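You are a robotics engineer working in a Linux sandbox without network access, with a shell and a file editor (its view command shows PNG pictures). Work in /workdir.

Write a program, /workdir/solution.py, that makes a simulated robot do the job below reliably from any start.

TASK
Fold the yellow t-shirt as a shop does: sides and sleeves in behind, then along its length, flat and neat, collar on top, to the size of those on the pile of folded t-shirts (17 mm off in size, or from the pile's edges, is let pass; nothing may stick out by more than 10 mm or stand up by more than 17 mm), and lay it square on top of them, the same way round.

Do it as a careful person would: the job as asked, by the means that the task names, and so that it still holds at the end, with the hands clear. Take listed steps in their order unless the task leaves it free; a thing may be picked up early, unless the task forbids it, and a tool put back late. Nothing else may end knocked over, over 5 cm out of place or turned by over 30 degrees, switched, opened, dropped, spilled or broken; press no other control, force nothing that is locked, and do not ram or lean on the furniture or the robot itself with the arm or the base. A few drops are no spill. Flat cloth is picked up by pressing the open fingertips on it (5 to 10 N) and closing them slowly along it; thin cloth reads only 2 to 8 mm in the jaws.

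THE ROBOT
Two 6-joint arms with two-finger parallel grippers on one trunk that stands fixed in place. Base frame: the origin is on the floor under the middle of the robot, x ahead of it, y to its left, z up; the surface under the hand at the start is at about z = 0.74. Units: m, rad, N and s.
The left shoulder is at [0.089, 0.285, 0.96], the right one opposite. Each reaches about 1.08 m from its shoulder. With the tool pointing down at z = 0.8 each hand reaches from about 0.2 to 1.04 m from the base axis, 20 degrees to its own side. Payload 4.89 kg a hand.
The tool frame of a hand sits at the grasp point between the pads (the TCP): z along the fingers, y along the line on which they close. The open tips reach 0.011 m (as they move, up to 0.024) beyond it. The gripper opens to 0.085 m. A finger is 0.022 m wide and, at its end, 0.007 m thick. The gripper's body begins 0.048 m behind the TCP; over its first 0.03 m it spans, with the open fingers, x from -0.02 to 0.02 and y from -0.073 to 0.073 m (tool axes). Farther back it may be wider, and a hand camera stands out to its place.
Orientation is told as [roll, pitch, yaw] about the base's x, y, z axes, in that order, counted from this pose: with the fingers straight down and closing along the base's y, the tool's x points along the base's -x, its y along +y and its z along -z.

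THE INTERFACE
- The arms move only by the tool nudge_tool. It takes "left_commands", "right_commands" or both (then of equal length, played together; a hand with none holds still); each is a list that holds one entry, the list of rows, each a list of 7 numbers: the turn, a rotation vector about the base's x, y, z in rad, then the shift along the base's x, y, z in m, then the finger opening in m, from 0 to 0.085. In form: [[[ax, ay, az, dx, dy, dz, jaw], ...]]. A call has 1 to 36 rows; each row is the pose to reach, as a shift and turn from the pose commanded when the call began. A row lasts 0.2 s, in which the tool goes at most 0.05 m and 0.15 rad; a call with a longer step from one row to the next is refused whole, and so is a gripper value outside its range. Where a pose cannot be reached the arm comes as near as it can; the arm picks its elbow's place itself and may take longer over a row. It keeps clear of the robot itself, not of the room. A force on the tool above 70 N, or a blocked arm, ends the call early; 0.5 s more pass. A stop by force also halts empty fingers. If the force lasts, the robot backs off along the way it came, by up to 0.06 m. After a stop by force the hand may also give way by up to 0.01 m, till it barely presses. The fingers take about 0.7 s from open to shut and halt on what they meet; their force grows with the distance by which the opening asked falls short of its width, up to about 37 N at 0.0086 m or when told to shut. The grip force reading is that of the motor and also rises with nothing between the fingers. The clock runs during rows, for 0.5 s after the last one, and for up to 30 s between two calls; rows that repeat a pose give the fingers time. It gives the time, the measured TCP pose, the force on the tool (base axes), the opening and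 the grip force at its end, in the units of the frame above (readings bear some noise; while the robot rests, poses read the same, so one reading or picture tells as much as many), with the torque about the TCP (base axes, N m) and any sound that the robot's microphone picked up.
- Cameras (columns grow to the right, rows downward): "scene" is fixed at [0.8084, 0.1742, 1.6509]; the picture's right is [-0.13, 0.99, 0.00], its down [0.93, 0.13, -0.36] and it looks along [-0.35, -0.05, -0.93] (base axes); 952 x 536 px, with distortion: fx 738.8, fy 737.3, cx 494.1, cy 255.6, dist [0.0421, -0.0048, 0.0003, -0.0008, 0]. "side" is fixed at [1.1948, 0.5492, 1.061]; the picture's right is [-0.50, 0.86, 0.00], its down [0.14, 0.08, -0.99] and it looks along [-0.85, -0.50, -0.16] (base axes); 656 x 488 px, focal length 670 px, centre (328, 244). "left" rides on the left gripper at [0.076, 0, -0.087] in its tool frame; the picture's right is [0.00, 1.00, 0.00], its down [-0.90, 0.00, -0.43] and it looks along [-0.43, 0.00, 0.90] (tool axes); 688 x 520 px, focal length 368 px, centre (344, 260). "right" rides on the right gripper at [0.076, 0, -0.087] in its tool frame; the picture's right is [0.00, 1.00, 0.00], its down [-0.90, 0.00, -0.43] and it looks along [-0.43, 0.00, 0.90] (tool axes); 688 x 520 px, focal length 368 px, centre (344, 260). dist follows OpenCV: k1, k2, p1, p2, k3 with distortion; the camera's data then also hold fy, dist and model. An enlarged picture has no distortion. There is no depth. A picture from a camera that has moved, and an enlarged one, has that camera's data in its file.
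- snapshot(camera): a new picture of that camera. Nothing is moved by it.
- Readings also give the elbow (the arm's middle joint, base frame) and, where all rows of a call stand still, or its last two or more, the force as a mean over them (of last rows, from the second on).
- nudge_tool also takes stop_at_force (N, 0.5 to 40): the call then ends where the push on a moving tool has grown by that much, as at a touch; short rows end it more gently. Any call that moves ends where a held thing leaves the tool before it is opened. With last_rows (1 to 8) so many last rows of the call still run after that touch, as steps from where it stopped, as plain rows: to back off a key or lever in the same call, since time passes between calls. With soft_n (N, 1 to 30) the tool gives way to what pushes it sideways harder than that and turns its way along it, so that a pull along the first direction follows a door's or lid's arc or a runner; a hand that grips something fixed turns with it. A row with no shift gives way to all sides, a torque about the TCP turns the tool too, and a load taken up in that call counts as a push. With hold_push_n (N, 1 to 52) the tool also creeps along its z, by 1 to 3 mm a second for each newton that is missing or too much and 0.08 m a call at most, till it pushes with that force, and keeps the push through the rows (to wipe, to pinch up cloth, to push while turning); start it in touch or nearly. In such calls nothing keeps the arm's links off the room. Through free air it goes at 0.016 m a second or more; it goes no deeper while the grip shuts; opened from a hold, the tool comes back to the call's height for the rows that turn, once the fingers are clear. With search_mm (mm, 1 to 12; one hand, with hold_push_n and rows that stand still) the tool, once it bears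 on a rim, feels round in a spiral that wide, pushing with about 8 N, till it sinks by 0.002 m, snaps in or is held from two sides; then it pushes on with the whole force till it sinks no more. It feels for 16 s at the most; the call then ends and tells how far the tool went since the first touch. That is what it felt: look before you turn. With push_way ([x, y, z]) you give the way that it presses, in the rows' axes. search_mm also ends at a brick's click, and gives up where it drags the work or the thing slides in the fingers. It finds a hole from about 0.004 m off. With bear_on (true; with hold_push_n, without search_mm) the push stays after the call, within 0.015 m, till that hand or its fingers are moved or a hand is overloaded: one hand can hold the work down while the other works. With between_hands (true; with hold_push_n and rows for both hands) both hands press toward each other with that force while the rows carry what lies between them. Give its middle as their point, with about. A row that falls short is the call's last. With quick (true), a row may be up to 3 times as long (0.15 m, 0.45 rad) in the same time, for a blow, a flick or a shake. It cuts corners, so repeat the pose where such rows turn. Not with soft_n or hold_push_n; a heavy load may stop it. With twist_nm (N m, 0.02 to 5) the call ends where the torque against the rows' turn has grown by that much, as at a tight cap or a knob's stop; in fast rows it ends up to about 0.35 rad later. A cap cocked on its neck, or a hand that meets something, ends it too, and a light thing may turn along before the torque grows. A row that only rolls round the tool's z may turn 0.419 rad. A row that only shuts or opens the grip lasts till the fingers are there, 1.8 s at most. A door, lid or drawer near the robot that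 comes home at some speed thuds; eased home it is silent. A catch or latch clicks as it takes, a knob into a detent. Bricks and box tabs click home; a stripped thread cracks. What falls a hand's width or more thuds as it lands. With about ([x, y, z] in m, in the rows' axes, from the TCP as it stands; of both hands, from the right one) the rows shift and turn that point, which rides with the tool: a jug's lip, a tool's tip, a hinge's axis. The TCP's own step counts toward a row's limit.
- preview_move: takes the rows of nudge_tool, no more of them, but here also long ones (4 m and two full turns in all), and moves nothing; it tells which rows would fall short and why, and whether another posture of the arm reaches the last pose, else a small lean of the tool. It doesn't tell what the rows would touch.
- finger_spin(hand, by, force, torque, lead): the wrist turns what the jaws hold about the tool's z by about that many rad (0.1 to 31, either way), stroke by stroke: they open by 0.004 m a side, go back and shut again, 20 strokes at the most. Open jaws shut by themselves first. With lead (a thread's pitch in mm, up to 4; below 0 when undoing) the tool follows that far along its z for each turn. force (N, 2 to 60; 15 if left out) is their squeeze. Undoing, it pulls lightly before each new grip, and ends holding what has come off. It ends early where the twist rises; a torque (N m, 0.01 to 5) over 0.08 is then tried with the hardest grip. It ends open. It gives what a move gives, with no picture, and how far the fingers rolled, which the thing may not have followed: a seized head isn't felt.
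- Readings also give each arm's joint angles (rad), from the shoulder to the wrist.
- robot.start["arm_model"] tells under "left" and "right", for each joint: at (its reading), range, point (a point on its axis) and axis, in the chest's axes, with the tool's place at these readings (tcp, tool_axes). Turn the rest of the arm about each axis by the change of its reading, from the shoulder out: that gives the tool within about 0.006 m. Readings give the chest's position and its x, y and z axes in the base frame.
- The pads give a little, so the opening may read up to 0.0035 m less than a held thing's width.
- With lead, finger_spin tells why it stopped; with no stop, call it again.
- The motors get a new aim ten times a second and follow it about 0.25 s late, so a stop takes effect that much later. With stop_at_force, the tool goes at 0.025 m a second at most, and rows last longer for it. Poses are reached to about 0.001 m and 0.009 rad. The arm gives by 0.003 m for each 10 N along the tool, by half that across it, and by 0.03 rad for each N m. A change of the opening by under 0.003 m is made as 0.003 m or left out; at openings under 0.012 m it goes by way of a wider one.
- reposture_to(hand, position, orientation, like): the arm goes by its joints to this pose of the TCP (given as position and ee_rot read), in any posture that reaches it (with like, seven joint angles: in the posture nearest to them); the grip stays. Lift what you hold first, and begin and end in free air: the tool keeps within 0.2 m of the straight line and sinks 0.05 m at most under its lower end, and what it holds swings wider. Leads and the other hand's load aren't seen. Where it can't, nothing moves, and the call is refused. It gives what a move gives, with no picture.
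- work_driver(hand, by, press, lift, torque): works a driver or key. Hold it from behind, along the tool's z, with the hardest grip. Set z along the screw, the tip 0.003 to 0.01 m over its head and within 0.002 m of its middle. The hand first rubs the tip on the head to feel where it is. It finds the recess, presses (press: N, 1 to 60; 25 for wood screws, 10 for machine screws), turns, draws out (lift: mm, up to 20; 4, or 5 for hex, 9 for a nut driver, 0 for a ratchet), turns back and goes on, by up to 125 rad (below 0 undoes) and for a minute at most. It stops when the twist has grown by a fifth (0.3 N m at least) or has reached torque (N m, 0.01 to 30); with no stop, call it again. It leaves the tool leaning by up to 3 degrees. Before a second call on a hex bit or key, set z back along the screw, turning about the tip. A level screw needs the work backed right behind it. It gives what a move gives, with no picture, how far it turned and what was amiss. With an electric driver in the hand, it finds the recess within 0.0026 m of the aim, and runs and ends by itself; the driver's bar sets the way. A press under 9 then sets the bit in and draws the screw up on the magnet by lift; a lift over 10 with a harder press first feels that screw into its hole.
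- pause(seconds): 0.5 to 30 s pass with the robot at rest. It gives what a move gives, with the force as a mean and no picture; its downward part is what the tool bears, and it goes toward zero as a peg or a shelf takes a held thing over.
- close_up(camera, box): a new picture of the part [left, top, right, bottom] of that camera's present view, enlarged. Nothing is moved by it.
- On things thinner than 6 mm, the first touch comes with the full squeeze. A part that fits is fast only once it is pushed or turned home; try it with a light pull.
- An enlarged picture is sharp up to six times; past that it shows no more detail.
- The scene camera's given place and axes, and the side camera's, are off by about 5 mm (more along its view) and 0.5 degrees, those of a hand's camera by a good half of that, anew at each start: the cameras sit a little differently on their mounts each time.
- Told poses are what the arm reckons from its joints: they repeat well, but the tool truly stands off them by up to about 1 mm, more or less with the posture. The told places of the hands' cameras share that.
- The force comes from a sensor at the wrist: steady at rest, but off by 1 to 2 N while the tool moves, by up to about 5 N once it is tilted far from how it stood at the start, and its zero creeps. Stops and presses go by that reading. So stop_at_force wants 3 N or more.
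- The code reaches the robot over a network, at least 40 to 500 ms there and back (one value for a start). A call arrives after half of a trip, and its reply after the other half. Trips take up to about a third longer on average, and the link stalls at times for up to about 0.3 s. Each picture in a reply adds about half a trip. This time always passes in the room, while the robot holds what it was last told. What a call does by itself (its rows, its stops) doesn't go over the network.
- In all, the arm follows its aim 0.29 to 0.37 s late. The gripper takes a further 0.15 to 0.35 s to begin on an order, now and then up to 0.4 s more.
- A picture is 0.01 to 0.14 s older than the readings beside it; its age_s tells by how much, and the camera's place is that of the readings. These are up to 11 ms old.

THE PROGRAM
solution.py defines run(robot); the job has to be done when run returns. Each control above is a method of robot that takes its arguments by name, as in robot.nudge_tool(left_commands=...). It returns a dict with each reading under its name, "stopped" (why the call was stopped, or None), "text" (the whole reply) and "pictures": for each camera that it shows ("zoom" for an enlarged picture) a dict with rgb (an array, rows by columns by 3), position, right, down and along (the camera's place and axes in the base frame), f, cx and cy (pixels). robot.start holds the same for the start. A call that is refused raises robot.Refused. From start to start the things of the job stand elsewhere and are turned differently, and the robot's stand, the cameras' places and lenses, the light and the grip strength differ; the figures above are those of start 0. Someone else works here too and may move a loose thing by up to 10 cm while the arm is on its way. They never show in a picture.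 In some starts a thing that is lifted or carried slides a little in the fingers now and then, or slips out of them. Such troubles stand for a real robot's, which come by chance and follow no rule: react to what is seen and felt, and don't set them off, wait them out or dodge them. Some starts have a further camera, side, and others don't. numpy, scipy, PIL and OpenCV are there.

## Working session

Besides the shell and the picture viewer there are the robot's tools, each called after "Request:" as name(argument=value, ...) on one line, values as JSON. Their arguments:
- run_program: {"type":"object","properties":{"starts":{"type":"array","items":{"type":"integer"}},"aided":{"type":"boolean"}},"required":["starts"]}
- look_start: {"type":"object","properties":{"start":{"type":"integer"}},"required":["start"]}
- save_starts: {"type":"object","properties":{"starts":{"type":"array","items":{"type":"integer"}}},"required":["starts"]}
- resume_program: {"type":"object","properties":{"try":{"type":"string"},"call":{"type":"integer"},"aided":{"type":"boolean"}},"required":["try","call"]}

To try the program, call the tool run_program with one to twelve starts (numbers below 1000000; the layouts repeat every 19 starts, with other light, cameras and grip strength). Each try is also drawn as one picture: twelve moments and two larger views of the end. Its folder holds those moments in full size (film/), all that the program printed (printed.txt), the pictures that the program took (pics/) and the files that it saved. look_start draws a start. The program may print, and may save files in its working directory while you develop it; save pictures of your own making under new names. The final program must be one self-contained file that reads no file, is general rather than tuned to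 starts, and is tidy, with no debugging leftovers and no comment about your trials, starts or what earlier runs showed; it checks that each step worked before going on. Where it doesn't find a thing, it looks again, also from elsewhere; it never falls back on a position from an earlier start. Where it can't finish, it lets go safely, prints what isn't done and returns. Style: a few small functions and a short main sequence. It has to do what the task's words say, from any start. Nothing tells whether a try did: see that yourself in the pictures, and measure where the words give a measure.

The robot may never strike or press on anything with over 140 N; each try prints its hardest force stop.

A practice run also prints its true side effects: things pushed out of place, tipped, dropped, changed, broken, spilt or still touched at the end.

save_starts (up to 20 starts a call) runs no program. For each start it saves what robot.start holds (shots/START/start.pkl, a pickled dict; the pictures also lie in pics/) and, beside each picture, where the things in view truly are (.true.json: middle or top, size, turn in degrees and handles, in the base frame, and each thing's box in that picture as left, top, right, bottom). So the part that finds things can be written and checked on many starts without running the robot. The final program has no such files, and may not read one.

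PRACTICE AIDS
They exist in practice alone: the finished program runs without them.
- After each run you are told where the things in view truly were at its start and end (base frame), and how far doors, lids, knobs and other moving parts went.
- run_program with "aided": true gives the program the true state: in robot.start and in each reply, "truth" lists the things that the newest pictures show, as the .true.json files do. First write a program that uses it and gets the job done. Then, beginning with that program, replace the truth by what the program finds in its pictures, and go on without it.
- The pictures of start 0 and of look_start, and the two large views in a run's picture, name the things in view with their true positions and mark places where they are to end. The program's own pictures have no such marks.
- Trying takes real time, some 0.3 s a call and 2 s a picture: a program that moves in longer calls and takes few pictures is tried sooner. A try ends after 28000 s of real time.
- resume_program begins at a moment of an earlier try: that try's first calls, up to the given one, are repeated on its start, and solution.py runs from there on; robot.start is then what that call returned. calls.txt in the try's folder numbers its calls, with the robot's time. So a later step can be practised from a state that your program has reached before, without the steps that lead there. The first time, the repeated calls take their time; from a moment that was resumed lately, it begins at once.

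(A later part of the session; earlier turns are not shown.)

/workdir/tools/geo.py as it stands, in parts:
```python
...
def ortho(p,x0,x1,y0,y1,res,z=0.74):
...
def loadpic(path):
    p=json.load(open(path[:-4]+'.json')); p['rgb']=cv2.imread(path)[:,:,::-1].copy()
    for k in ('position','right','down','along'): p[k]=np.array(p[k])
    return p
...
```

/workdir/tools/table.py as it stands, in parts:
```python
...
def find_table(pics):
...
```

Request:
run_program(starts=[0,1,2,3,4,15], aided=true)

```text
start 0: the program ran to its end; ended at 47 s after 25 calls; force stops 0; side effects: none; picture: runs/004_start0/film.png
truly, at the start (base frame, m): yellow t-shirt middle [0.686, 0.063, 0.766], its own corners (two of the hem, then the upper outer ends) [[0.696, 0.046, 0.741], [0.706, 0.113, 0.741], [0.712, 0.154, 0.745], [0.691, -0.036, 0.741]], the middle of its top edge [0.759, 0.152, 0.741], 24% lying open; folded blue t-shirt middle [0.931, 0.26, 0.771], turned -137.0 degrees
truly, at the end (base frame, m): yellow t-shirt middle [0.718, -0.097, 0.757], its own corners (two of the hem, then the upper outer ends) [[0.712, -0.099, 0.742], [0.676, 0.109, 0.742], [0.769, -0.089, 0.741], [0.627, -0.21, 0.75]], the middle of its top edge [0.777, -0.23, 0.743], 34% lying open

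start 1: the program ran to its end; ended at 24 s after 17 calls; force stops 0; side effects: none; picture: runs/004_start1/film.png
truly, at the start (base frame, m): yellow t-shirt middle [0.739, 0.079, 0.766], its own corners (two of the hem, then the upper outer ends) [[0.742, 0.06, 0.741], [0.776, 0.118, 0.741], [0.797, 0.155, 0.745], [0.707, -0.015, 0.741]], the middle of its top edge [0.839, 0.135, 0.741], 24% lying open; folded blue t-shirt middle [0.946, 0.327, 0.771], turned -128.0 degrees
truly, at the end (base frame, m): yellow t-shirt middle [0.706, -0.108, 0.755], its own corners (two of the hem, then the upper outer ends) [[0.645, -0.054, 0.741], [0.703, 0.126, 0.747], [0.739, 0.013, 0.741], [0.653, -0.342, 0.741]], the middle of its top edge [0.736, -0.21, 0.742], 38% lying open

start 2: the program ran to its end; ended at 27 s after 17 calls; force stops 0; side effects: none; picture: runs/004_start2/film.png
truly, at the start (base frame, m): yellow t-shirt middle [0.706, 0.119, 0.766], its own corners (two of the hem, then the upper outer ends) [[0.712, 0.101, 0.741], [0.737, 0.163, 0.741], [0.753, 0.202, 0.745], [0.687, 0.022, 0.741]], the middle of its top edge [0.798, 0.189, 0.741], 24% lying open
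truly, at the end (base frame, m): yellow t-shirt middle [0.706, -0.126, 0.758], its own corners (two of the hem, then the upper outer ends) [[0.687, -0.116, 0.742], [0.72, 0.103, 0.742], [0.72, -0.122, 0.741], [0.648, -0.265, 0.756]], the middle of its top edge [0.734, -0.243, 0.748], 32% lying open

start 3: the program ran to its end; ended at 23 s after 14 calls; force stops 0; side effects: none; picture: runs/004_start3/film.png
truly, at the start (base frame, m): yellow t-shirt middle [0.713, 0.102, 0.766], its own corners (two of the hem, then the upper outer ends) [[0.718, 0.084, 0.741], [0.744, 0.146, 0.741], [0.759, 0.185, 0.745], [0.694, 0.005, 0.741]], the middle of its top edge [0.804, 0.171, 0.741], 24% lying open
truly, at the end (base frame, m): yellow t-shirt middle [0.776, 0.001, 0.748], its own corners (two of the hem, then the upper outer ends) [[0.702, 0.014, 0.746], [0.695, 0.23, 0.742], [0.562, -0.058, 0.741], [0.964, -0.098, 0.752]], the middle of its top edge [0.791, -0.171, 0.742], 62% lying open; folded blue t-shirt middle [0.971, 0.313, 0.771], turned -145.0 degrees; folded green t-shirt middle [0.976, 0.304, 0.75], turned -147.0 degrees

start 4: the program ran to its end; ended at 33 s after 17 calls; force stops 0; side effects: none; picture: runs/004_start4/film.png
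truly, at the start (base frame, m): yellow t-shirt middle [0.712, -0.006, 0.766], its own corners (two of the hem, then the upper outer ends) [[0.713, -0.025, 0.741], [0.751, 0.03, 0.741], [0.775, 0.065, 0.745], [0.673, -0.097, 0.741]], the middle of its top edge [0.816, 0.043, 0.741], 24% lying open
truly, at the end (base frame, m): yellow t-shirt middle [0.804, -0.022, 0.747], its own corners (two of the hem, then the upper outer ends) [[0.724, -0.015, 0.747], [0.686, 0.173, 0.743], [0.587, -0.087, 0.741], [0.976, -0.095, 0.748]], the middle of its top edge [0.825, -0.188, 0.742], 59% lying open; folded blue t-shirt middle [0.916, 0.231, 0.771], turned -125.0 degrees; folded green t-shirt middle [0.932, 0.232, 0.75], turned -127.0 degrees

start 15: the program ran to its end; ended at 21 s after 17 calls; force stops 0; side effects: none; picture: runs/004_start15/film.png
truly, at the start (base frame, m): yellow t-shirt middle [0.617, 0.132, 0.766], its own corners (two of the hem, then the upper outer ends) [[0.622, 0.114, 0.741], [0.649, 0.176, 0.741], [0.665, 0.214, 0.745], [0.597, 0.035, 0.741]], the middle of its top edge [0.71, 0.2, 0.741], 24% lying open; folded blue t-shirt middle [0.882, 0.325, 0.771], turned -151.0 degrees; folded green t-shirt middle [0.889, 0.318, 0.75], turned -153.0 degrees
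truly, at the end (base frame, m): yellow t-shirt middle [0.702, 0.022, 0.753], its own corners (two of the hem, then the upper outer ends) [[0.654, 0.069, 0.742], [0.696, 0.218, 0.742], [0.747, 0.161, 0.741], [0.703, -0.215, 0.748]], the middle of its top edge [0.73, -0.079, 0.742], 41% lying open
```

```bash
cd /workdir; cat > tools/sheet.py <<'E'
import sys,glob,cv2,numpy as np,os
def sheet(rows,out,H=260,W=None):
    R=[]
    for r in rows:
        ims=[]
        for f in r:
            im=cv2.imread(f) if isinstance(f,str) else f
            im=cv2.resize(im,(int(im.shape[1]*H/im.shape[0]),H),interpolation=cv2.INTER_AREA)
            if isinstance(f,str):
                t=f.split('/'); cv2.putText(im,t[1].replace('_start','s')+' '+os.path.basename(f)[:-4],(4,14),0,0.45,(0,0,255),1)
            ims.append(im)
        if ims: R.append(np.hstack(ims))
    W=max(r.shape[1] for r in R)
    cv2.imwrite(out,np.vstack([np.pad(r,((0,0),(0,W-r.shape[1]),(0,0))) for r in R]),[1,88])
if __name__=='__main__':
    H=int(sys.argv[1]); pats=sys.argv[3].split(',')
    rows=[]
    for d in sorted(glob.glob('runs/'+sys.argv[2])):
        fs=sorted(set(f for p in pats for f in glob.glob(f'{d}/pics/{p}.png') if not os.path.basename(f).startswith('000')))
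        rows.append(fs)
    sheet(rows,'viz/a.jpg',H)
E
grep -v '^      K' runs/004_start0/log.txt | cut -c1-230; grep -v '^      K' runs/004_start4/log.txt | cut -c1-230; python3 tools/sheet.py 220 '004_*' '*scene,*side'
```

```text
[1 t=2.7 w=4] move | l [0.6221, 0.4032, 1.05] F[0.0, -0.2, 0.3] j0.0853 | r [0.6604, -0.2612, 0.7804] F[0.5, -0.3, 0.0] j0.0853  
[2 t=5.2 w=8] touch 0.085 | l [0.622, 0.4033, 1.05] F[0.0, -0.2, 0.2] j0.0853 | r [0.6603, -0.2611, 0.7507] F[0.3, 0.1, 1.4] j0.0853 stopped in row 1 (right hand): the force on the tool changed by as much as was asked; the command
[3 t=7.1 w=12] move | l [0.622, 0.4033, 1.05] F[0.0, -0.1, 0.2] j0.0853 | r [0.6607, -0.2618, 0.7804] F[0.2, -0.4, -0.1] j0.0603  
[4 t=9.3 w=15] touch 0.06 | l [0.622, 0.4033, 1.05] F[-0.4, -0.6, 0.1] j0.0853 | r [0.6602, -0.2616, 0.7589] F[-0.1, 0.0, 1.7] j0.0603 stopped in row 1 (right hand): the force on the tool changed by as much as was asked; the comma
[5 t=11.3 w=17] move | l [0.622, 0.4032, 1.05] F[-0.1, -0.1, 0.2] j0.0853 | r [0.6605, -0.2617, 0.7802] F[-0.1, 0.1, -0.2] j0.0405  
[6 t=13.4 w=21] touch 0.04 | l [0.622, 0.4032, 1.05] F[-0.2, -0.3, 0.2] j0.0853 | r [0.6607, -0.2615, 0.7626] F[-0.5, 0.3, 1.2] j0.04 stopped in row 1 (right hand): the force on the tool changed by as much as was asked; the comman
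[7 t=15.3 w=24] move | l [0.622, 0.4032, 1.05] F[-0.3, -0.5, 0.2] j0.0853 | r [0.6603, -0.2616, 0.7795] F[-0.2, -0.1, -0.4] j0.0196  
[8 t=17.3 w=27] touch 0.02 | l [0.622, 0.4033, 1.05] F[0.0, -0.3, 0.2] j0.0853 | r [0.6607, -0.2615, 0.7644] F[-0.4, -0.1, 1.5] j0.0196 stopped in row 1 (right hand): the force on the tool changed by as much as was asked; the comm
[9 t=19.3 w=31] move | l [0.622, 0.4032, 1.05] F[-0.3, -0.3, 0.0] j0.0853 | r [0.66, -0.2627, 0.7796] F[0.1, 0.0, -0.6] j0.0  
[10 t=21.3 w=34] touch 0.0 | l [0.6219, 0.4033, 1.05] F[-0.3, -0.3, 0.3] j0.0853 | r [0.6601, -0.2626, 0.764] F[-0.3, -0.3, 1.9] j0.0 stopped in row 1 (right hand): the force on the tool changed by as much as was asked; the comman
[11 t=23.2 w=37] move | l [0.6219, 0.4032, 1.05] F[-0.2, -0.1, 0.1] j0.0853 | r [0.6597, -0.2616, 0.9396] F[0.4, -0.3, -0.7] j0.04  
[12 t=27.2 w=45] move | l [0.6524, 0.146, 0.8001] F[-0.2, 0.0, 0.5] j0.04 | r [0.6922, -0.0544, 0.7998] F[0.0, 0.1, 0.4] j0.04  
[13 t=28.8 w=70] down | l [0.653, 0.146, 0.7668] F[-0.9, 0.3, 6.5] j0.0405 | r [0.6923, -0.0544, 0.7656] F[-0.6, 0.2, 4.5] j0.04  
[14 t=32.3 w=150] close | l [0.6531, 0.1459, 0.7676] F[0.2, -0.7, 5.9] j0.0036 | r [0.6922, -0.054, 0.7665] F[-0.8, 0.2, 5.0] j0.0052  
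[15 t=36.3 w=223] lift | l [0.6964, 0.1759, 1.2899] F[-0.2, -1.0, -0.4] j0.0036 | r [0.6956, -0.204, 1.2898] F[0.0, 0.4, -0.5] j0.0052  
[16 t=38.4 w=255] spread | l [0.6955, 0.1946, 1.2906] F[-0.2, -2.5, 0.4] j0.0036 | r [0.6954, -0.2227, 1.2898] F[-0.3, 2.0, -0.1] j0.0052 stopped in row 1 (right hand): the force on the tool changed by as much as was asked; the co
[17] snap scene 
[18] snap side 
[19 t=41.4 w=306] lay | l [0.6969, 0.2103, 1.2718] F[0.1, -1.1, 0.3] j0.0036 | r [0.7548, -0.1829, 1.2725] F[0.2, 0.6, -0.6] j0.0052  
[20 t=43.2 w=355] open | l [0.6969, 0.2105, 1.2717] F[0.0, 0.0, 0.6] j0.0407 | r [0.7547, -0.183, 1.2727] F[0.4, -0.5, 0.0] j0.04  
[21 t=44.5 w=362] away | l [0.6968, 0.2105, 1.3056] F[-0.4, 0.1, 0.2] j0.0407 | r [0.7536, -0.1829, 1.2743] F[0.4, 0.3, 0.0] j0.04  
[22] snap left 
[23] snap right 
[24] snap scene 
[25] snap side 
[1 t=4.4 w=7] move | l [0.717, 0.0838, 0.7998] F[-0.6, -1.3, 0.1] j0.04 | r [0.6656, -0.1143, 0.7999] F[-0.3, 0.1, 0.8] j0.04  
[2 t=5.9 w=29] down | l [0.7172, 0.0837, 0.7683] F[-0.4, -1.1, 1.3] j0.04 | r [0.666, -0.1143, 0.7682] F[-0.1, 0.4, 0.5] j0.04  
[3 t=12.3 w=185] close | l [0.7176, 0.0834, 0.7673] F[0.2, -1.5, 7.2] j0.0041 | r [0.6661, -0.1139, 0.7669] F[-1.7, -0.1, 8.5] j0.0043  
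[4 t=16.0 w=257] lift | l [0.7329, 0.1425, 1.2545] F[-0.3, -1.3, -1.1] j0.0041 | r [0.7345, -0.234, 1.2862] F[0.0, 0.0, -1.0] j0.0043  
[5 t=18.1 w=296] spread | l [0.732, 0.1646, 1.2559] F[-0.8, -3.1, 0.0] j0.0041 | r [0.7338, -0.2557, 1.286] F[0.0, 2.7, -0.5] j0.0043 stopped in row 1 (right hand): the force on the tool changed by as much as was asked; the comman
[6] snap scene 
[7] snap side 
[8 t=20.8 w=347] shake | l [0.7319, 0.1637, 1.2658] F[-0.3, -3.1, -0.5] j0.0041 | r [0.7338, -0.2541, 1.294] F[-0.3, 2.1, -0.3] j0.0043  
[9] snap scene 
[10] snap side 
[11 t=27.4 w=455] lay | l [0.691, 0.2141, 0.7685] F[-0.4, -5.0, 10.4] j0.0041 | r [0.9752, -0.1074, 0.7943] F[-2.3, 2.2, 0.1] j0.0041  
[12 t=30.1 w=484] open | l [0.6909, 0.2123, 0.7702] F[-0.7, -0.4, -0.2] j0.04 | r [0.976, -0.108, 0.7944] F[0.0, 0.2, 0.3] j0.0405  
[13 t=31.4 w=491] away | l [0.6907, 0.2171, 0.8301] F[-0.7, -0.5, -1.0] j0.04 | r [0.9746, -0.1094, 0.8275] F[0.1, 0.1, -0.1] j0.0405  
[14] snap left 
[15] snap right 
[16] snap scene 
[17] snap side 
```

View /workdir/viz/a.jpg

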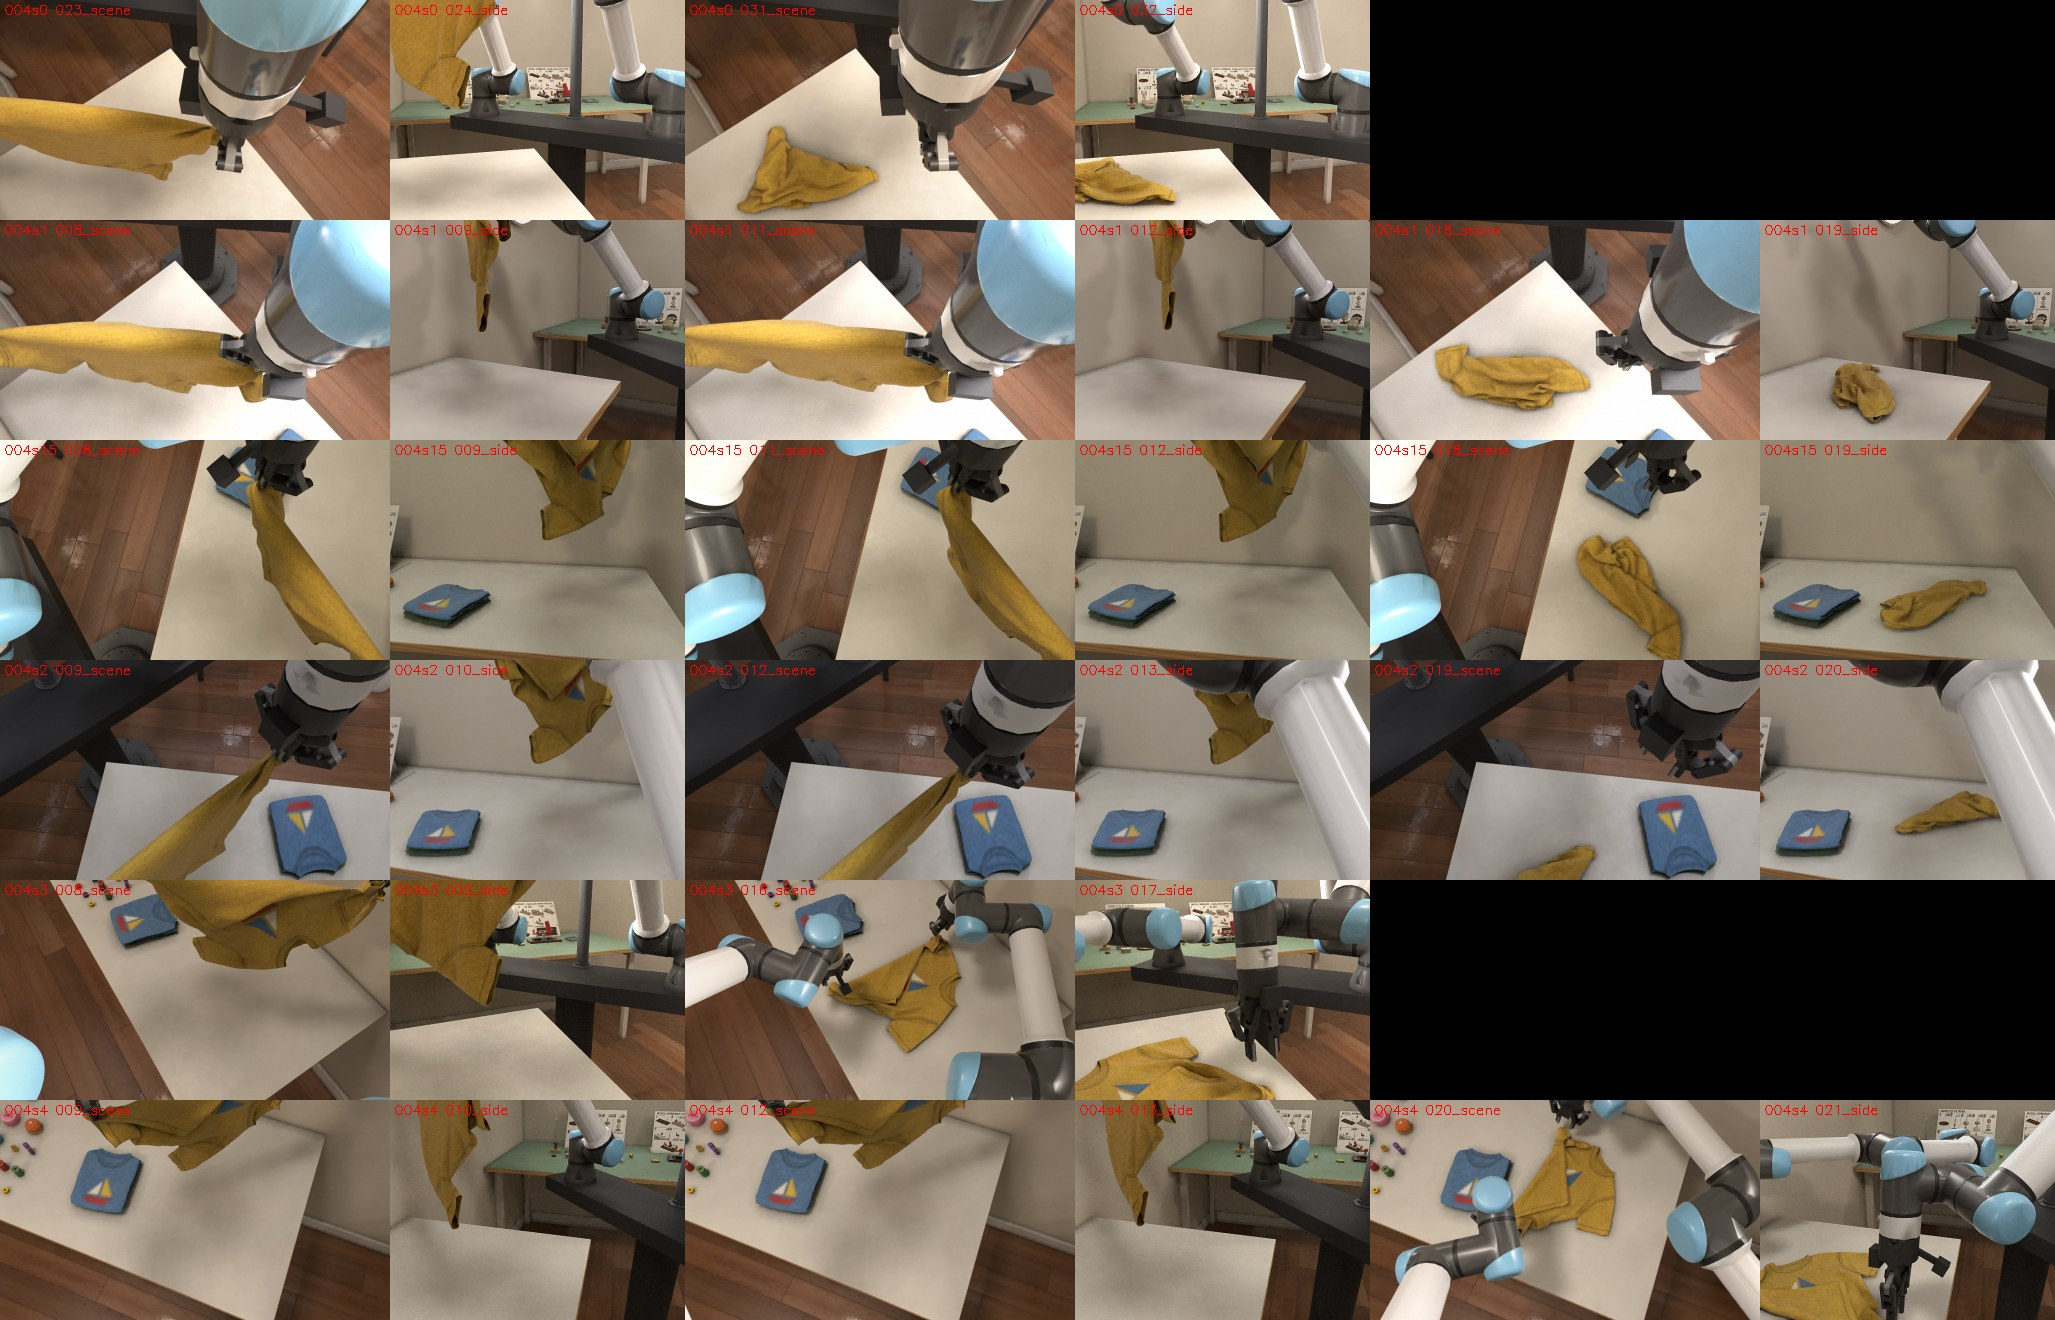

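```bash
cd /workdir
cat runs/004_start3/log.txt | cut -c1-200; python3 - <<'E'
import sys; sys.path.insert(0,'tools')
from geo import *
import glob
ims=[]
for f in sorted(glob.glob('runs/004_start3/pics/01[4-7]*.png')): print(f)
p=loadpic('runs/004_start3/pics/016_scene.png')
im,ok=ortho(p,0.48,1.05,-0.3,0.3,0.0008,0.745)
a=im[:,:,::-1].copy()
for x in np.arange(0.5,1.05,.05):
    for y in np.arange(-.3,.3,.05): cv2.circle(a,(int((0.3-y)/0.0008),int((1.05-x)/0.0008)),1,(0,0,255),-1)
b=cv2.imread('runs/004_start3/pics/017_side.png'); b=cv2.resize(b,(int(656*a.shape[0]/488),a.shape[0]))
cv2.imwrite('viz/a.jpg',np.hstack([a,b]))
E
```

```text
[1 t=2.9 w=11] move | l [0.6981, 0.1906, 0.8] F[-0.7, 0.2, 0.9] j0.04 | r [0.6904, -0.0132, 0.8006] F[0.2, 0.1, 0.4] j0.04  
      K [[0.718, 0.084, 0.741], [0.744, 0.146, 0.741], [0.759, 0.185, 0.745], [0.694, 0.005, 0.741]] n[0.804, 0.171, 0.741] top0.813 open0.24
[2 t=4.3 w=38] down | l [0.699, 0.1906, 0.7686] F[-0.6, -0.1, 1.5] j0.04 | r [0.6905, -0.0131, 0.768] F[-0.2, -0.4, 1.6] j0.04  
      K [[0.718, 0.084, 0.741], [0.744, 0.146, 0.741], [0.76, 0.185, 0.745], [0.687, 0.008, 0.741]] n[0.804, 0.171, 0.741] top0.81 open0.24
[3 t=7.5 w=115] close | l [0.6985, 0.191, 0.7672] F[-0.4, 0.7, 7.1] j0.004 | r [0.6908, -0.013, 0.7682] F[0.8, 0.0, 7.9] j0.0036  
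      K [[0.716, 0.088, 0.741], [0.743, 0.153, 0.741], [0.759, 0.192, 0.747], [0.682, -0.001, 0.74]] n[0.803, 0.162, 0.742] top0.807 open0.25
[4 t=11.4 w=183] lift | l [0.7316, 0.1532, 1.2635] F[-0.4, -2.0, 0.0] j0.004 | r [0.7349, -0.2322, 1.2859] F[-0.1, 1.8, -0.6] j0.0032  
      K [[0.695, 0.009, 1.126], [0.758, 0.188, 1.207], [0.749, 0.037, 0.916], [0.72, -0.237, 1.247]] n[0.75, -0.191, 1.033] top1.287 open0.21
[5 t=13.1 w=205] spread | l [0.7305, 0.1663, 1.2634] F[-0.5, -4.2, 0.4] j0.004 | r [0.7347, -0.2458, 1.2864] F[0.2, 3.1, -0.6] j0.0032 stopped in row 1 (right hand): the force on the tool changed by a
      K [[0.693, 0.008, 1.14], [0.769, 0.191, 1.202], [0.75, 0.035, 0.932], [0.72, -0.25, 1.247]] n[0.754, -0.175, 1.042] top1.288 open0.2
[6] snap scene 
      K [[0.699, 0.008, 1.139], [0.769, 0.191, 1.202], [0.748, 0.036, 0.932], [0.72, -0.25, 1.247]] n[0.754, -0.175, 1.042] top1.288 open0.2
[7] snap side 
      K [[0.697, 0.008, 1.139], [0.77, 0.19, 1.202], [0.748, 0.035, 0.932], [0.72, -0.25, 1.247]] n[0.754, -0.175, 1.043] top1.288 open0.2
[8 t=18.9 w=307] lay | l [0.6941, 0.202, 0.7883] F[1.4, -2.4, 0.6] j0.0036 | r [0.9704, -0.0885, 0.7935] F[-2.0, 1.0, 0.5] j0.0032  
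      K [[0.702, 0.014, 0.746], [0.698, 0.233, 0.742], [0.562, -0.058, 0.741], [0.971, -0.096, 0.754]] n[0.791, -0.171, 0.742] top0.795 open0.61
[9 t=20.4 w=335] open | l [0.6949, 0.2036, 0.7874] F[-0.8, 0.1, 0.4] j0.0396 | r [0.9708, -0.0897, 0.7943] F[0.2, -0.6, 0.0] j0.04  
      K [[0.702, 0.014, 0.746], [0.695, 0.23, 0.742], [0.562, -0.058, 0.741], [0.964, -0.098, 0.752]] n[0.791, -0.171, 0.742] top0.782 open0.62
[10 t=21.8 w=347] away | l [0.6949, 0.2038, 0.8543] F[-0.6, -0.3, -0.1] j0.04 | r [0.969, -0.0908, 0.8273] F[0.4, -0.5, -0.3] j0.04  
      K [[0.702, 0.014, 0.746], [0.695, 0.23, 0.742], [0.562, -0.058, 0.741], [0.964, -0.098, 0.752]] n[0.791, -0.171, 0.742] top0.782 open0.62
[11] snap left 
      K [[0.702, 0.014, 0.746], [0.695, 0.23, 0.742], [0.562, -0.058, 0.741], [0.964, -0.098, 0.752]] n[0.791, -0.171, 0.742] top0.782 open0.62
[12] snap right 
      K [[0.702, 0.014, 0.746], [0.695, 0.23, 0.742], [0.562, -0.058, 0.741], [0.964, -0.098, 0.752]] n[0.791, -0.171, 0.742] top0.782 open0.62
[13] snap scene 
      K [[0.702, 0.014, 0.746], [0.695, 0.23, 0.742], [0.562, -0.058, 0.741], [0.964, -0.098, 0.752]] n[0.791, -0.171, 0.742] top0.782 open0.62
[14] snap side 
      K [[0.702, 0.014, 0.746], [0.695, 0.23, 0.742], [0.562, -0.058, 0.741], [0.964, -0.098, 0.752]] n[0.791, -0.171, 0.742] top0.782 open0.62
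runs/004_start3/pics/014_left.png
runs/004_start3/pics/015_right.png
runs/004_start3/pics/016_scene.png
runs/004_start3/pics/017_side.png
```

View /workdir/viz/a.jpg

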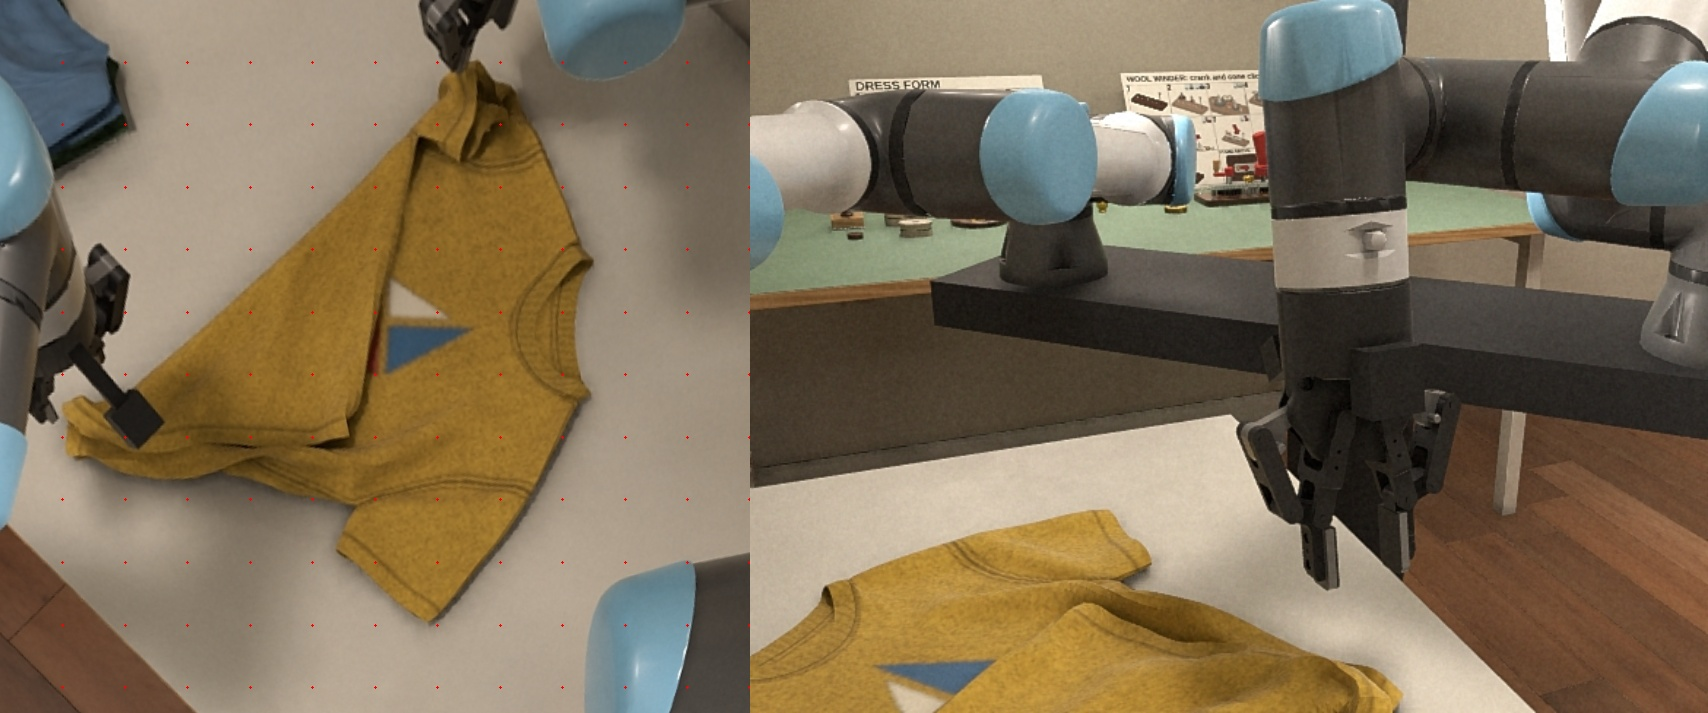

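```bash
cd /workdir
cat > tools/base.py <<'E'
import numpy as np, cv2, time
from scipy.spatial.transform import Rotation as Rot
HANDS=('left','right')
R0=np.diag([-1.,1.,-1.])
BASE={'left':np.array([0.06,0.42,0.96]),'right':np.array([0.06,-0.42,0.96])}
SIDE={'left':1,'right':-1}
OTHER={'left':'right','right':'left'}
Z=0.74; UP=np.array([0,0,1.])
def norm(v): return np.linalg.norm(v,axis=-1)
def unit(v):
    v=np.asarray(v,float); return v/(norm(v)[...,None]+1e-12)
def flat(v): return np.array([v[0],v[1],0.])
def at(p,z): return np.array([p[0],p[1],Z+z])
def leftof(v): return np.array([-v[1],v[0],0.])
def ang(v): return np.arctan2(v[1],v[0])
def wrap(a): return (a+np.pi)%(2*np.pi)-np.pi
def rot(yaw=0.,lean=(0,0)):
    return Rot.from_rotvec([lean[1],-lean[0],0]).as_matrix()@Rot.from_rotvec([0,0,yaw]).as_matrix()@R0
def tip(w): return np.interp(w,[0,.02,.04,.06,.085],[.0245,.0247,.023,.0193,.011])
def ik(hand,p,R):
    s=SIDE[hand]; z=R[...,2]; W=np.asarray(p)-0.242*z-BASE[hand]
    r=np.hypot(W[...,0],W[...,1]); h=np.arctan2(W[...,1],W[...,0])+s*np.arcsin(np.minimum(1,0.134/r))
    e=np.stack([np.cos(h),np.sin(h),0*h],-1); n=np.stack([-np.sin(h),np.cos(h),0*h],-1)
    d5=unit(np.cross(z,n)); w1=W-0.1*d5
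    a,b=(w1*e).sum(-1),w1[...,2]
    q6=np.arctan2((-R[...,0]*np.cross(d5,z)).sum(-1),(-R[...,0]*d5).sum(-1))
    return dict(D=np.hypot(a,b),h=h,q6=s*q6)
def reach(hand,P,R,lim=0.80):
    P=np.atleast_2d(P); R=R.reshape(-1,3,3)
    out=unit((P-BASE[hand])*[1,1,0]); ax=np.cross(out,UP)
    lo=np.zeros(len(P)); hi=np.full(len(P),1.0)
    f=lambda a:Rot.from_rotvec(ax*a[:,None]).as_matrix()@R
    for _ in range(8):
        m=(lo+hi)/2; ok=ik(hand,P,f(m))['D']<=lim
        hi=np.where(ok,m,hi); lo=np.where(ok,lo,m)
    hi[ik(hand,P,R)['D']<=lim]=0
    return f(hi)
def yaw_for(hand,p,close,near=None):
    """yaw whose closing line is along close, nearest to the arm's heading (or to near)"""
    h=ang(p-BASE[hand]) if near is None else near
    return h+(ang(close)-np.pi/2-h+np.pi/2)%np.pi-np.pi/2
def say(*a):
    with open('log.txt','a') as f: print(*a,file=f)
def start_no():
    import os,re
    return int(re.findall(r'start(\d+)',os.getcwd())[-1])
class Bot:
    def thing(s,name):
        for t in (s.truth or []): s.seen[t['name']]=t
        for n,t in s.seen.items():
            if name in n: return t
    def shirt(s): return s.thing('yellow')
    def keys(s):
        t=s.shirt()
        return '' if t is None else f"\n      K {t['own_corners']} n{t['neck']} top{t['top_z']} open{t['lies_open']}"
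    def __init__(s,robot):
        s.r=robot; s.last=robot.start; s.t0=time.time(); s.p={}; s.R={}; s.want={}; s.seen={}
        for h in HANDS: s.sync(h); s.want[h]=s.R[h]
        s.jaw={h:(0.0 if s.last[h+'_finger_force']>10 else min(0.085,s.last[h+'_gripper_width'])) for h in HANDS}
        s.n=0; s.truth=s.last.get('truth'); s.shirt()
    def log(s,tag):
        L=s.last; s.truth=L.get('truth',s.truth)
        say(f"[{s.n} t={L.get('clock')} w={time.time()-s.t0:.0f}] {tag}", *[f"| {h[0]} {L[h+'_position']} F{L[h+'_force']} j{L[h+'_gripper_width']}" for h in HANDS],(L.get('stopped') or '')[:90], s.keys())
    def sync(s,h):
        s.p[h]=np.array(s.last[h+'_position']); s.R[h]=Rot.from_euler('xyz',s.last[h+'_ee_rot']).as_matrix()@R0
    def play(s,rows,tag='',**kw):
        n=len(next(iter(rows.values())))
        for k in range(0,n,36):
            cmd={}
            for h,rs in rows.items():
                cmd[h+'_commands']=[[[*map(float,Rot.from_matrix(R@s.R[h].T).as_rotvec()),*map(float,p-s.p[h]),float(j)] for p,R,j in rs[k:k+36]]]
            s.last=s.r.nudge_tool(**cmd,**kw); s.n+=1
            short=False
            for h,rs in rows.items():
                s.p[h],s.R[h],s.jaw[h]=rs[k:k+36][-1]
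                short|=norm(s.p[h]-s.last[h+'_position'])>0.012
            s.log(tag)
            if s.last['stopped'] or short or 'hold_push_n' in kw or 'soft_n' in kw:
                for h in rows: s.sync(h)
                if short and not s.last['stopped']: say('   SHORT',[l for l in s.last['text'].split('\n') if not l.startswith(('left_','right_','chest','clock'))])
                break
        return s.last
    def rows(s,paths,step=0.045,turn=0.14):
        cur={h:(s.p[h],s.want[h],s.jaw[h]) for h in paths}; S={h:[[],[],[]] for h in paths}; seg=[]
        m=max(len(v) for v in paths.values()); steps=np.broadcast_to(step,m)
        for i in range(m):
            nxt={}
            for h,v in paths.items():
                w=v[min(i,len(v)-1)]; w=tuple(w)+(None,)*(3-len(w))
                nxt[h]=tuple(c if x is None else (np.array(x,float) if k<2 else x) for k,(c,x) in enumerate(zip(cur[h],w)))
            rv={h:Rot.from_matrix(nxt[h][1]@cur[h][1].T).as_rotvec() for h in paths}
            n=max(1,*[int(np.ceil(max(norm(nxt[h][0]-cur[h][0])/0.003,norm(rv[h])/0.01))) for h in paths])
            t=np.arange(1,n+1)[:,None]/n
            for h in paths:
                S[h][0].append(cur[h][0]+t*(nxt[h][0]-cur[h][0])); S[h][1].append(Rot.from_rotvec(t*rv[h]).as_matrix()@cur[h][1]); S[h][2].append(np.full(n,nxt[h][2]))
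            seg+=[steps[i]]*n; cur=nxt
        cost=np.zeros(len(seg))
        for h in paths:
            s.want[h]=cur[h][1]
            P,R,J=[np.concatenate(x) for x in S[h]]; R=reach(h,P,R); S[h]=(P,R,J)
            dp=norm(np.diff(np.vstack([s.p[h],P]),axis=0)); RR=np.concatenate([s.R[h][None],R])
            dr=Rot.from_matrix(RR[1:]@RR[:-1].transpose(0,2,1)).magnitude()
            cost=np.maximum(cost,np.maximum(dp/np.array(seg),dr/turn))
        out={h:[] for h in paths}; acc=0; idx=[]
        for i,c in enumerate(cost):
            if acc+c>1 and i>0 and (not idx or idx[-1]!=i-1): idx.append(i-1); acc=0
            acc+=c
        idx.append(len(cost)-1)
        for h in paths: out[h]=[(S[h][0][i],S[h][1][i],S[h][2][i]) for i in idx]
        k=int(np.ceil(max(Rot.from_matrix(out[h][0][1]@s.R[h].T).magnitude() for h in paths)/0.145))
        for h in paths:
            rv=Rot.from_matrix(out[h][0][1]@s.R[h].T).as_rotvec()
            out[h]=[(s.p[h]+(out[h][0][0]-s.p[h])*j/k,Rot.from_rotvec(rv*j/k).as_matrix()@s.R[h],out[h][0][2]) for j in range(1,k)]+out[h]
        return out
    def move(s,paths,step=0.048,turn=0.145,tag='move',**kw):
        return s.play(s.rows(paths,step,turn),tag,**kw)
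    def snap(s,cam):
        r=s.r.snapshot(camera=cam); s.n+=1; s.truth=r.get('truth'); say(f'[{s.n}] snap',cam,s.keys()); return r['pictures'][cam]
    def zoom(s,cam,box):
        r=s.r.close_up(camera=cam,box=[int(b) for b in box]); s.n+=1; s.truth=r.get('truth'); return r['pictures']['zoom']
    def pinch(s,G,w=0.04,dz=0.0,above=0.06):
        """G: hand -> (point, yaw[, w])"""
        G={h:(g[0],rot(g[1]),g[2] if len(g)>2 else w) for h,g in G.items()}
        s.move({h:[(at(p,max(above+0.06,min(0.2,s.p[h][2]-Z))),R,w),(at(p,above),R,w)] for h,(p,R,w) in G.items()},tag='over')
        rows=s.rows({h:[(at(p,tip(w)+dz+0.008),),(at(p,tip(w)+dz),)] for h,(p,R,w) in G.items()},step=[0.03,0.005])
        for h in G: rows[h].append((*rows[h][-1][:2],0.0))
        s.play(rows,'pinch')
    def release(s,away,w=0.03):
        rows={h:[(s.p[h],s.R[h],w)] for h in away}
        for h in away: s.jaw[h]=w
        more=s.rows({h:[(s.p[h]+d,),(s.p[h]+d+0.07*UP,)] for h,d in away.items()},step=[0.02,0.045])
        s.play({h:rows[h]+more[h] for h in away},'release')
E
cat > solution.py <<'E'
import sys; sys.path.insert(0,'/workdir/tools')
from base import *
from table import *
def run(robot):
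    b=Bot(robot); k={0:0,1:1,2:2,3:3,4:4,15:5}[start_no()]
    C,U,V,_=find_table([robot.start['pictures'][c] for c in ('scene','left','right')])
    T=lambda u,v,z:C+u*U+v*V+(Z+z)*UP
    yu=ang(U)
    K=lambda:(np.array(b.shirt()['own_corners']),np.array(b.shirt()['neck']))
    oc,nk=K()
    a=ang(oc[2]-oc[3])-np.arctan2(0.190,0.021)
    H=lambda x,y:flat(oc[3]+Rot.from_rotvec([0,0,a]).apply([x-0.691,y+0.036,0]))
    def look(side=False):
        b.move({'left':[(b.p['left']+0.05*UP,),(T(0.12,-0.3,0.3),rot(0),0.085)],'right':[(b.p['right']+0.05*UP,),(T(0.21,0.27,0.40),rot(yu,-0.25*U),0.085)]},tag='look')
        b.snap('right'); b.snap('scene')
        if side: b.snap('side')
    def lay(half,far,hang,vc=0.27,u0=0.04,u1=0.46,stretch=False):
        ys={h:yaw_for(h,b.p[h],U,near=ang(-b.want[h][:,0])) for h in HANDS}
        mid=(b.p['left']+b.p['right'])/2; d0=(b.p['left']-b.p['right'])/2*[1,1,0]
        us,ue=(u0,u1) if far else (u1,u0); f=U*(1 if far else -1)
        top=T(us,vc,hang+0.06)
        m1=at(0.6*mid+0.4*top,0.25)
        b.move({h:[(at(b.p[h],0.08),),(m1+SIDE[h]*unit(unit(d0)-V)*min(half,norm(d0)+0.03),),(top-SIDE[h]*V*half,rot(ys[h]))] for h in HANDS},tag='lift')
        if stretch:
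            b.move({h:[(top-SIDE[h]*V*(half+0.08),)] for h in HANDS},tag='spread',stop_at_force=3)
            half=norm(b.p['left']-b.p['right'])/2-0.008
        b.snap('side')
        P=[(T(us,vc,hang+0.02)+0.02*f,0),(T(ue,vc,0.10)-0.07*f,0.3),(T(ue,vc,0.035),0.5)]
        b.move({h:[(p-SIDE[h]*V*half,rot(ys[h],-l*f)) for p,l in P] for h in HANDS},tag='lay')
        b.release({h:0.03*f+0.015*UP for h in HANDS})
    A=H(0.692,-0.055); B=H(0.636,0.148) if k!=5 else H(0.742,0.172)
    b.pinch({'left':(B,a),'right':(A,a-0.3)},above=0.07)
    lay(0.18,k in(0,1,2,5),0.34,stretch=True)
    look()
    oc,nk=K()
    if k in (0,1,5):
        e=unit(flat(oc[1]-oc[0])); n=leftof(e); n*=np.sign(n@(flat(b.shirt()['centre'])-oc[0]))
        pa,pb=oc[1]-0.015*e+0.008*n,oc[0]+0.015*e+0.008*n; ca=cb=n; half=0.12; hem=True
    else:
        ea,eb=unit(flat(oc[2]-nk)),unit(flat(oc[3]-nk))
        s_={2:0.11,3:0.14,4:0.17}[k]
        pa,pb=nk+s_*ea,nk+s_*eb; ca,cb=leftof(ea),leftof(eb); half=s_*0.93; hem=False
    aleft=(pa-pb)@np.array([0.3,1,0])>0
    G={'left':(pa,ca),'right':(pb,cb)} if aleft else {'left':(pb,cb),'right':(pa,ca)}
    b.pinch({h:(p,yaw_for(h,p,c)) for h,(p,c) in G.items()},w=0.035)
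    collar_far=aleft
    lay(half,collar_far!=hem,0.38,stretch=True)
    look(True)
    b.zoom('right',[0,0,344,260]);b.zoom('right',[344,0,688,260])
    oc,nk=K()
    hm=(oc[0]+oc[1])/2; up=unit(flat(nk-hm))
    if b.shirt()['lies_open']<0.8: return
    def arc(p,line,out,y,hgt=0.6,lean=0.6):
        r=(p-line)@out; q=p-r*out; ym=y
        return [(at(q+out*r*np.cos(t)*(1 if t<np.pi/2 else (r-0.012)/r),0.03+0.01*t/np.pi+hgt*r*np.sin(t)),rot(y,out*lean*t/np.pi)) for t in np.linspace(0,np.pi,9)[1:]]
    for j,(ih,ic) in enumerate(((1,2),(0,3))):
        out=leftof(up)*np.sign(leftof(up)@(oc[ih]-hm)); line=hm+0.0945*out
        sl=unit(0.8*out-0.6*up); cd=unit(-0.6*out-0.8*up)
        cuff=oc[ic]+(0.045 if k%2 else 0.015)*cd-0.004*sl; hemp=oc[ih]+0.02*up-0.002*out
        items=[(cuff,sl if k<4 else cd),(hemp,out if k not in(1,4) else up)]
        if k in (1,4): items[1]=(hemp+0.005*up-0.006*out,up)
        if j==0:
            if (cuff-hemp)@U<0: items=items[::-1]
            G={h:(p,yaw_for(h,p,c)) for h,(p,c) in zip(HANDS,items)}
            b.pinch(G,w=0.035)
            b.move({h:arc(p,line,out,y) for h,(p,y) in G.items()},step=0.035,tag='fold')
            b.release({h:-0.02*out+0.015*UP for h in G})
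            look(True)
        else:
            for p,c in items:
                y=yaw_for('right',p,c)
                b.pinch({'right':(p,y)},w=0.035)
                b.move({'right':arc(p,line,out,y)},step=0.035,tag='fold')
                b.release({'right':-0.02*out+0.015*UP})
                look(True)
E
cat > tools/mock.py <<'E'
import sys,pickle,os,json,glob,numpy as np
sys.path.insert(0,'/workdir/tools'); sys.path.insert(0,'/workdir')
from base import *
class Mock:
    class Refused(Exception): pass
    def __init__(s,i):
        s.start=pickle.load(open(f'/workdir/shots/{i}/start.pkl','rb'))
        s.truth=[t for f in glob.glob(f'/workdir/shots/{i}/pics/*.true.json') for t in json.load(open(f))['things']]
        s.start['truth']=s.truth; s.st=dict(s.start)
        s.p={h:np.array(s.start[h+'_position']) for h in HANDS}; s.R={h:R0 for h in HANDS}
    def nudge_tool(s,**kw):
        n=0
        for h in HANDS:
            if h+'_commands' not in kw: continue
            rows=np.array(kw[h+'_commands'][0]); n=len(rows); assert n<=36
            P=s.p[h]+rows[:,3:6]; R=Rot.from_rotvec(rows[:,:3]).as_matrix()@s.R[h]
            dp=norm(np.diff(np.vstack([s.p[h],P]),axis=0)); RR=np.concatenate([s.R[h][None],R])
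            dr=Rot.from_matrix(RR[1:]@RR[:-1].transpose(0,2,1)).magnitude(); q=3 if kw.get('quick') else 1
            assert dp.max()<=0.05*q and dr.max()<=0.15*q,(dp.max(),dr.max())
            k=ik(h,P,R)
            if k['D'].max()>0.812 or abs(k['q6']).max()>3.0: print('   REACH',h,k['D'].max(),abs(k['q6']).max())
            s.p[h],s.R[h]=P[-1],R[-1]
            s.st[h+'_position']=P[-1].round(4).tolist(); s.st[h+'_ee_rot']=Rot.from_matrix(R[-1]@R0.T).as_euler('xyz').tolist(); s.st[h+'_gripper_width']=max(rows[-1,6],0.004)
        s.st['clock']=round(s.st['clock']+0.2*n+0.7,1)
        return dict(s.st)
    def snapshot(s,camera): return dict(s.st,pictures={camera:s.start['pictures'][camera]})
    def close_up(s,camera,box): return dict(s.st,pictures={'zoom':s.start['pictures'][camera]})
    def pause(s,seconds): return dict(s.st)
if __name__=='__main__':
    import solution
    for i in sys.argv[1:]:
        d=f'/tmp/mock_start{i}'; os.makedirs(d,exist_ok=True); os.chdir(d); open('log.txt','w')
        m=Mock(int(i))
        for t in m.truth:
            if 'lies_open' in t: t['lies_open']=0.9
        solution.run(m); print(i,'clock',m.st['clock'])
E
python3 tools/mock.py 0 1 2 3 4 15
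```

```text
0 clock 68.5
   REACH right 0.8149148587899582 1.1041952554822057
   REACH left 0.683681975081961 3.09239705011523
   REACH left 0.5476494904709416 3.067626694315934
1 clock 72.3
2 clock 69.5
3 clock 68.1
4 clock 69.5
15 clock 68.7
```

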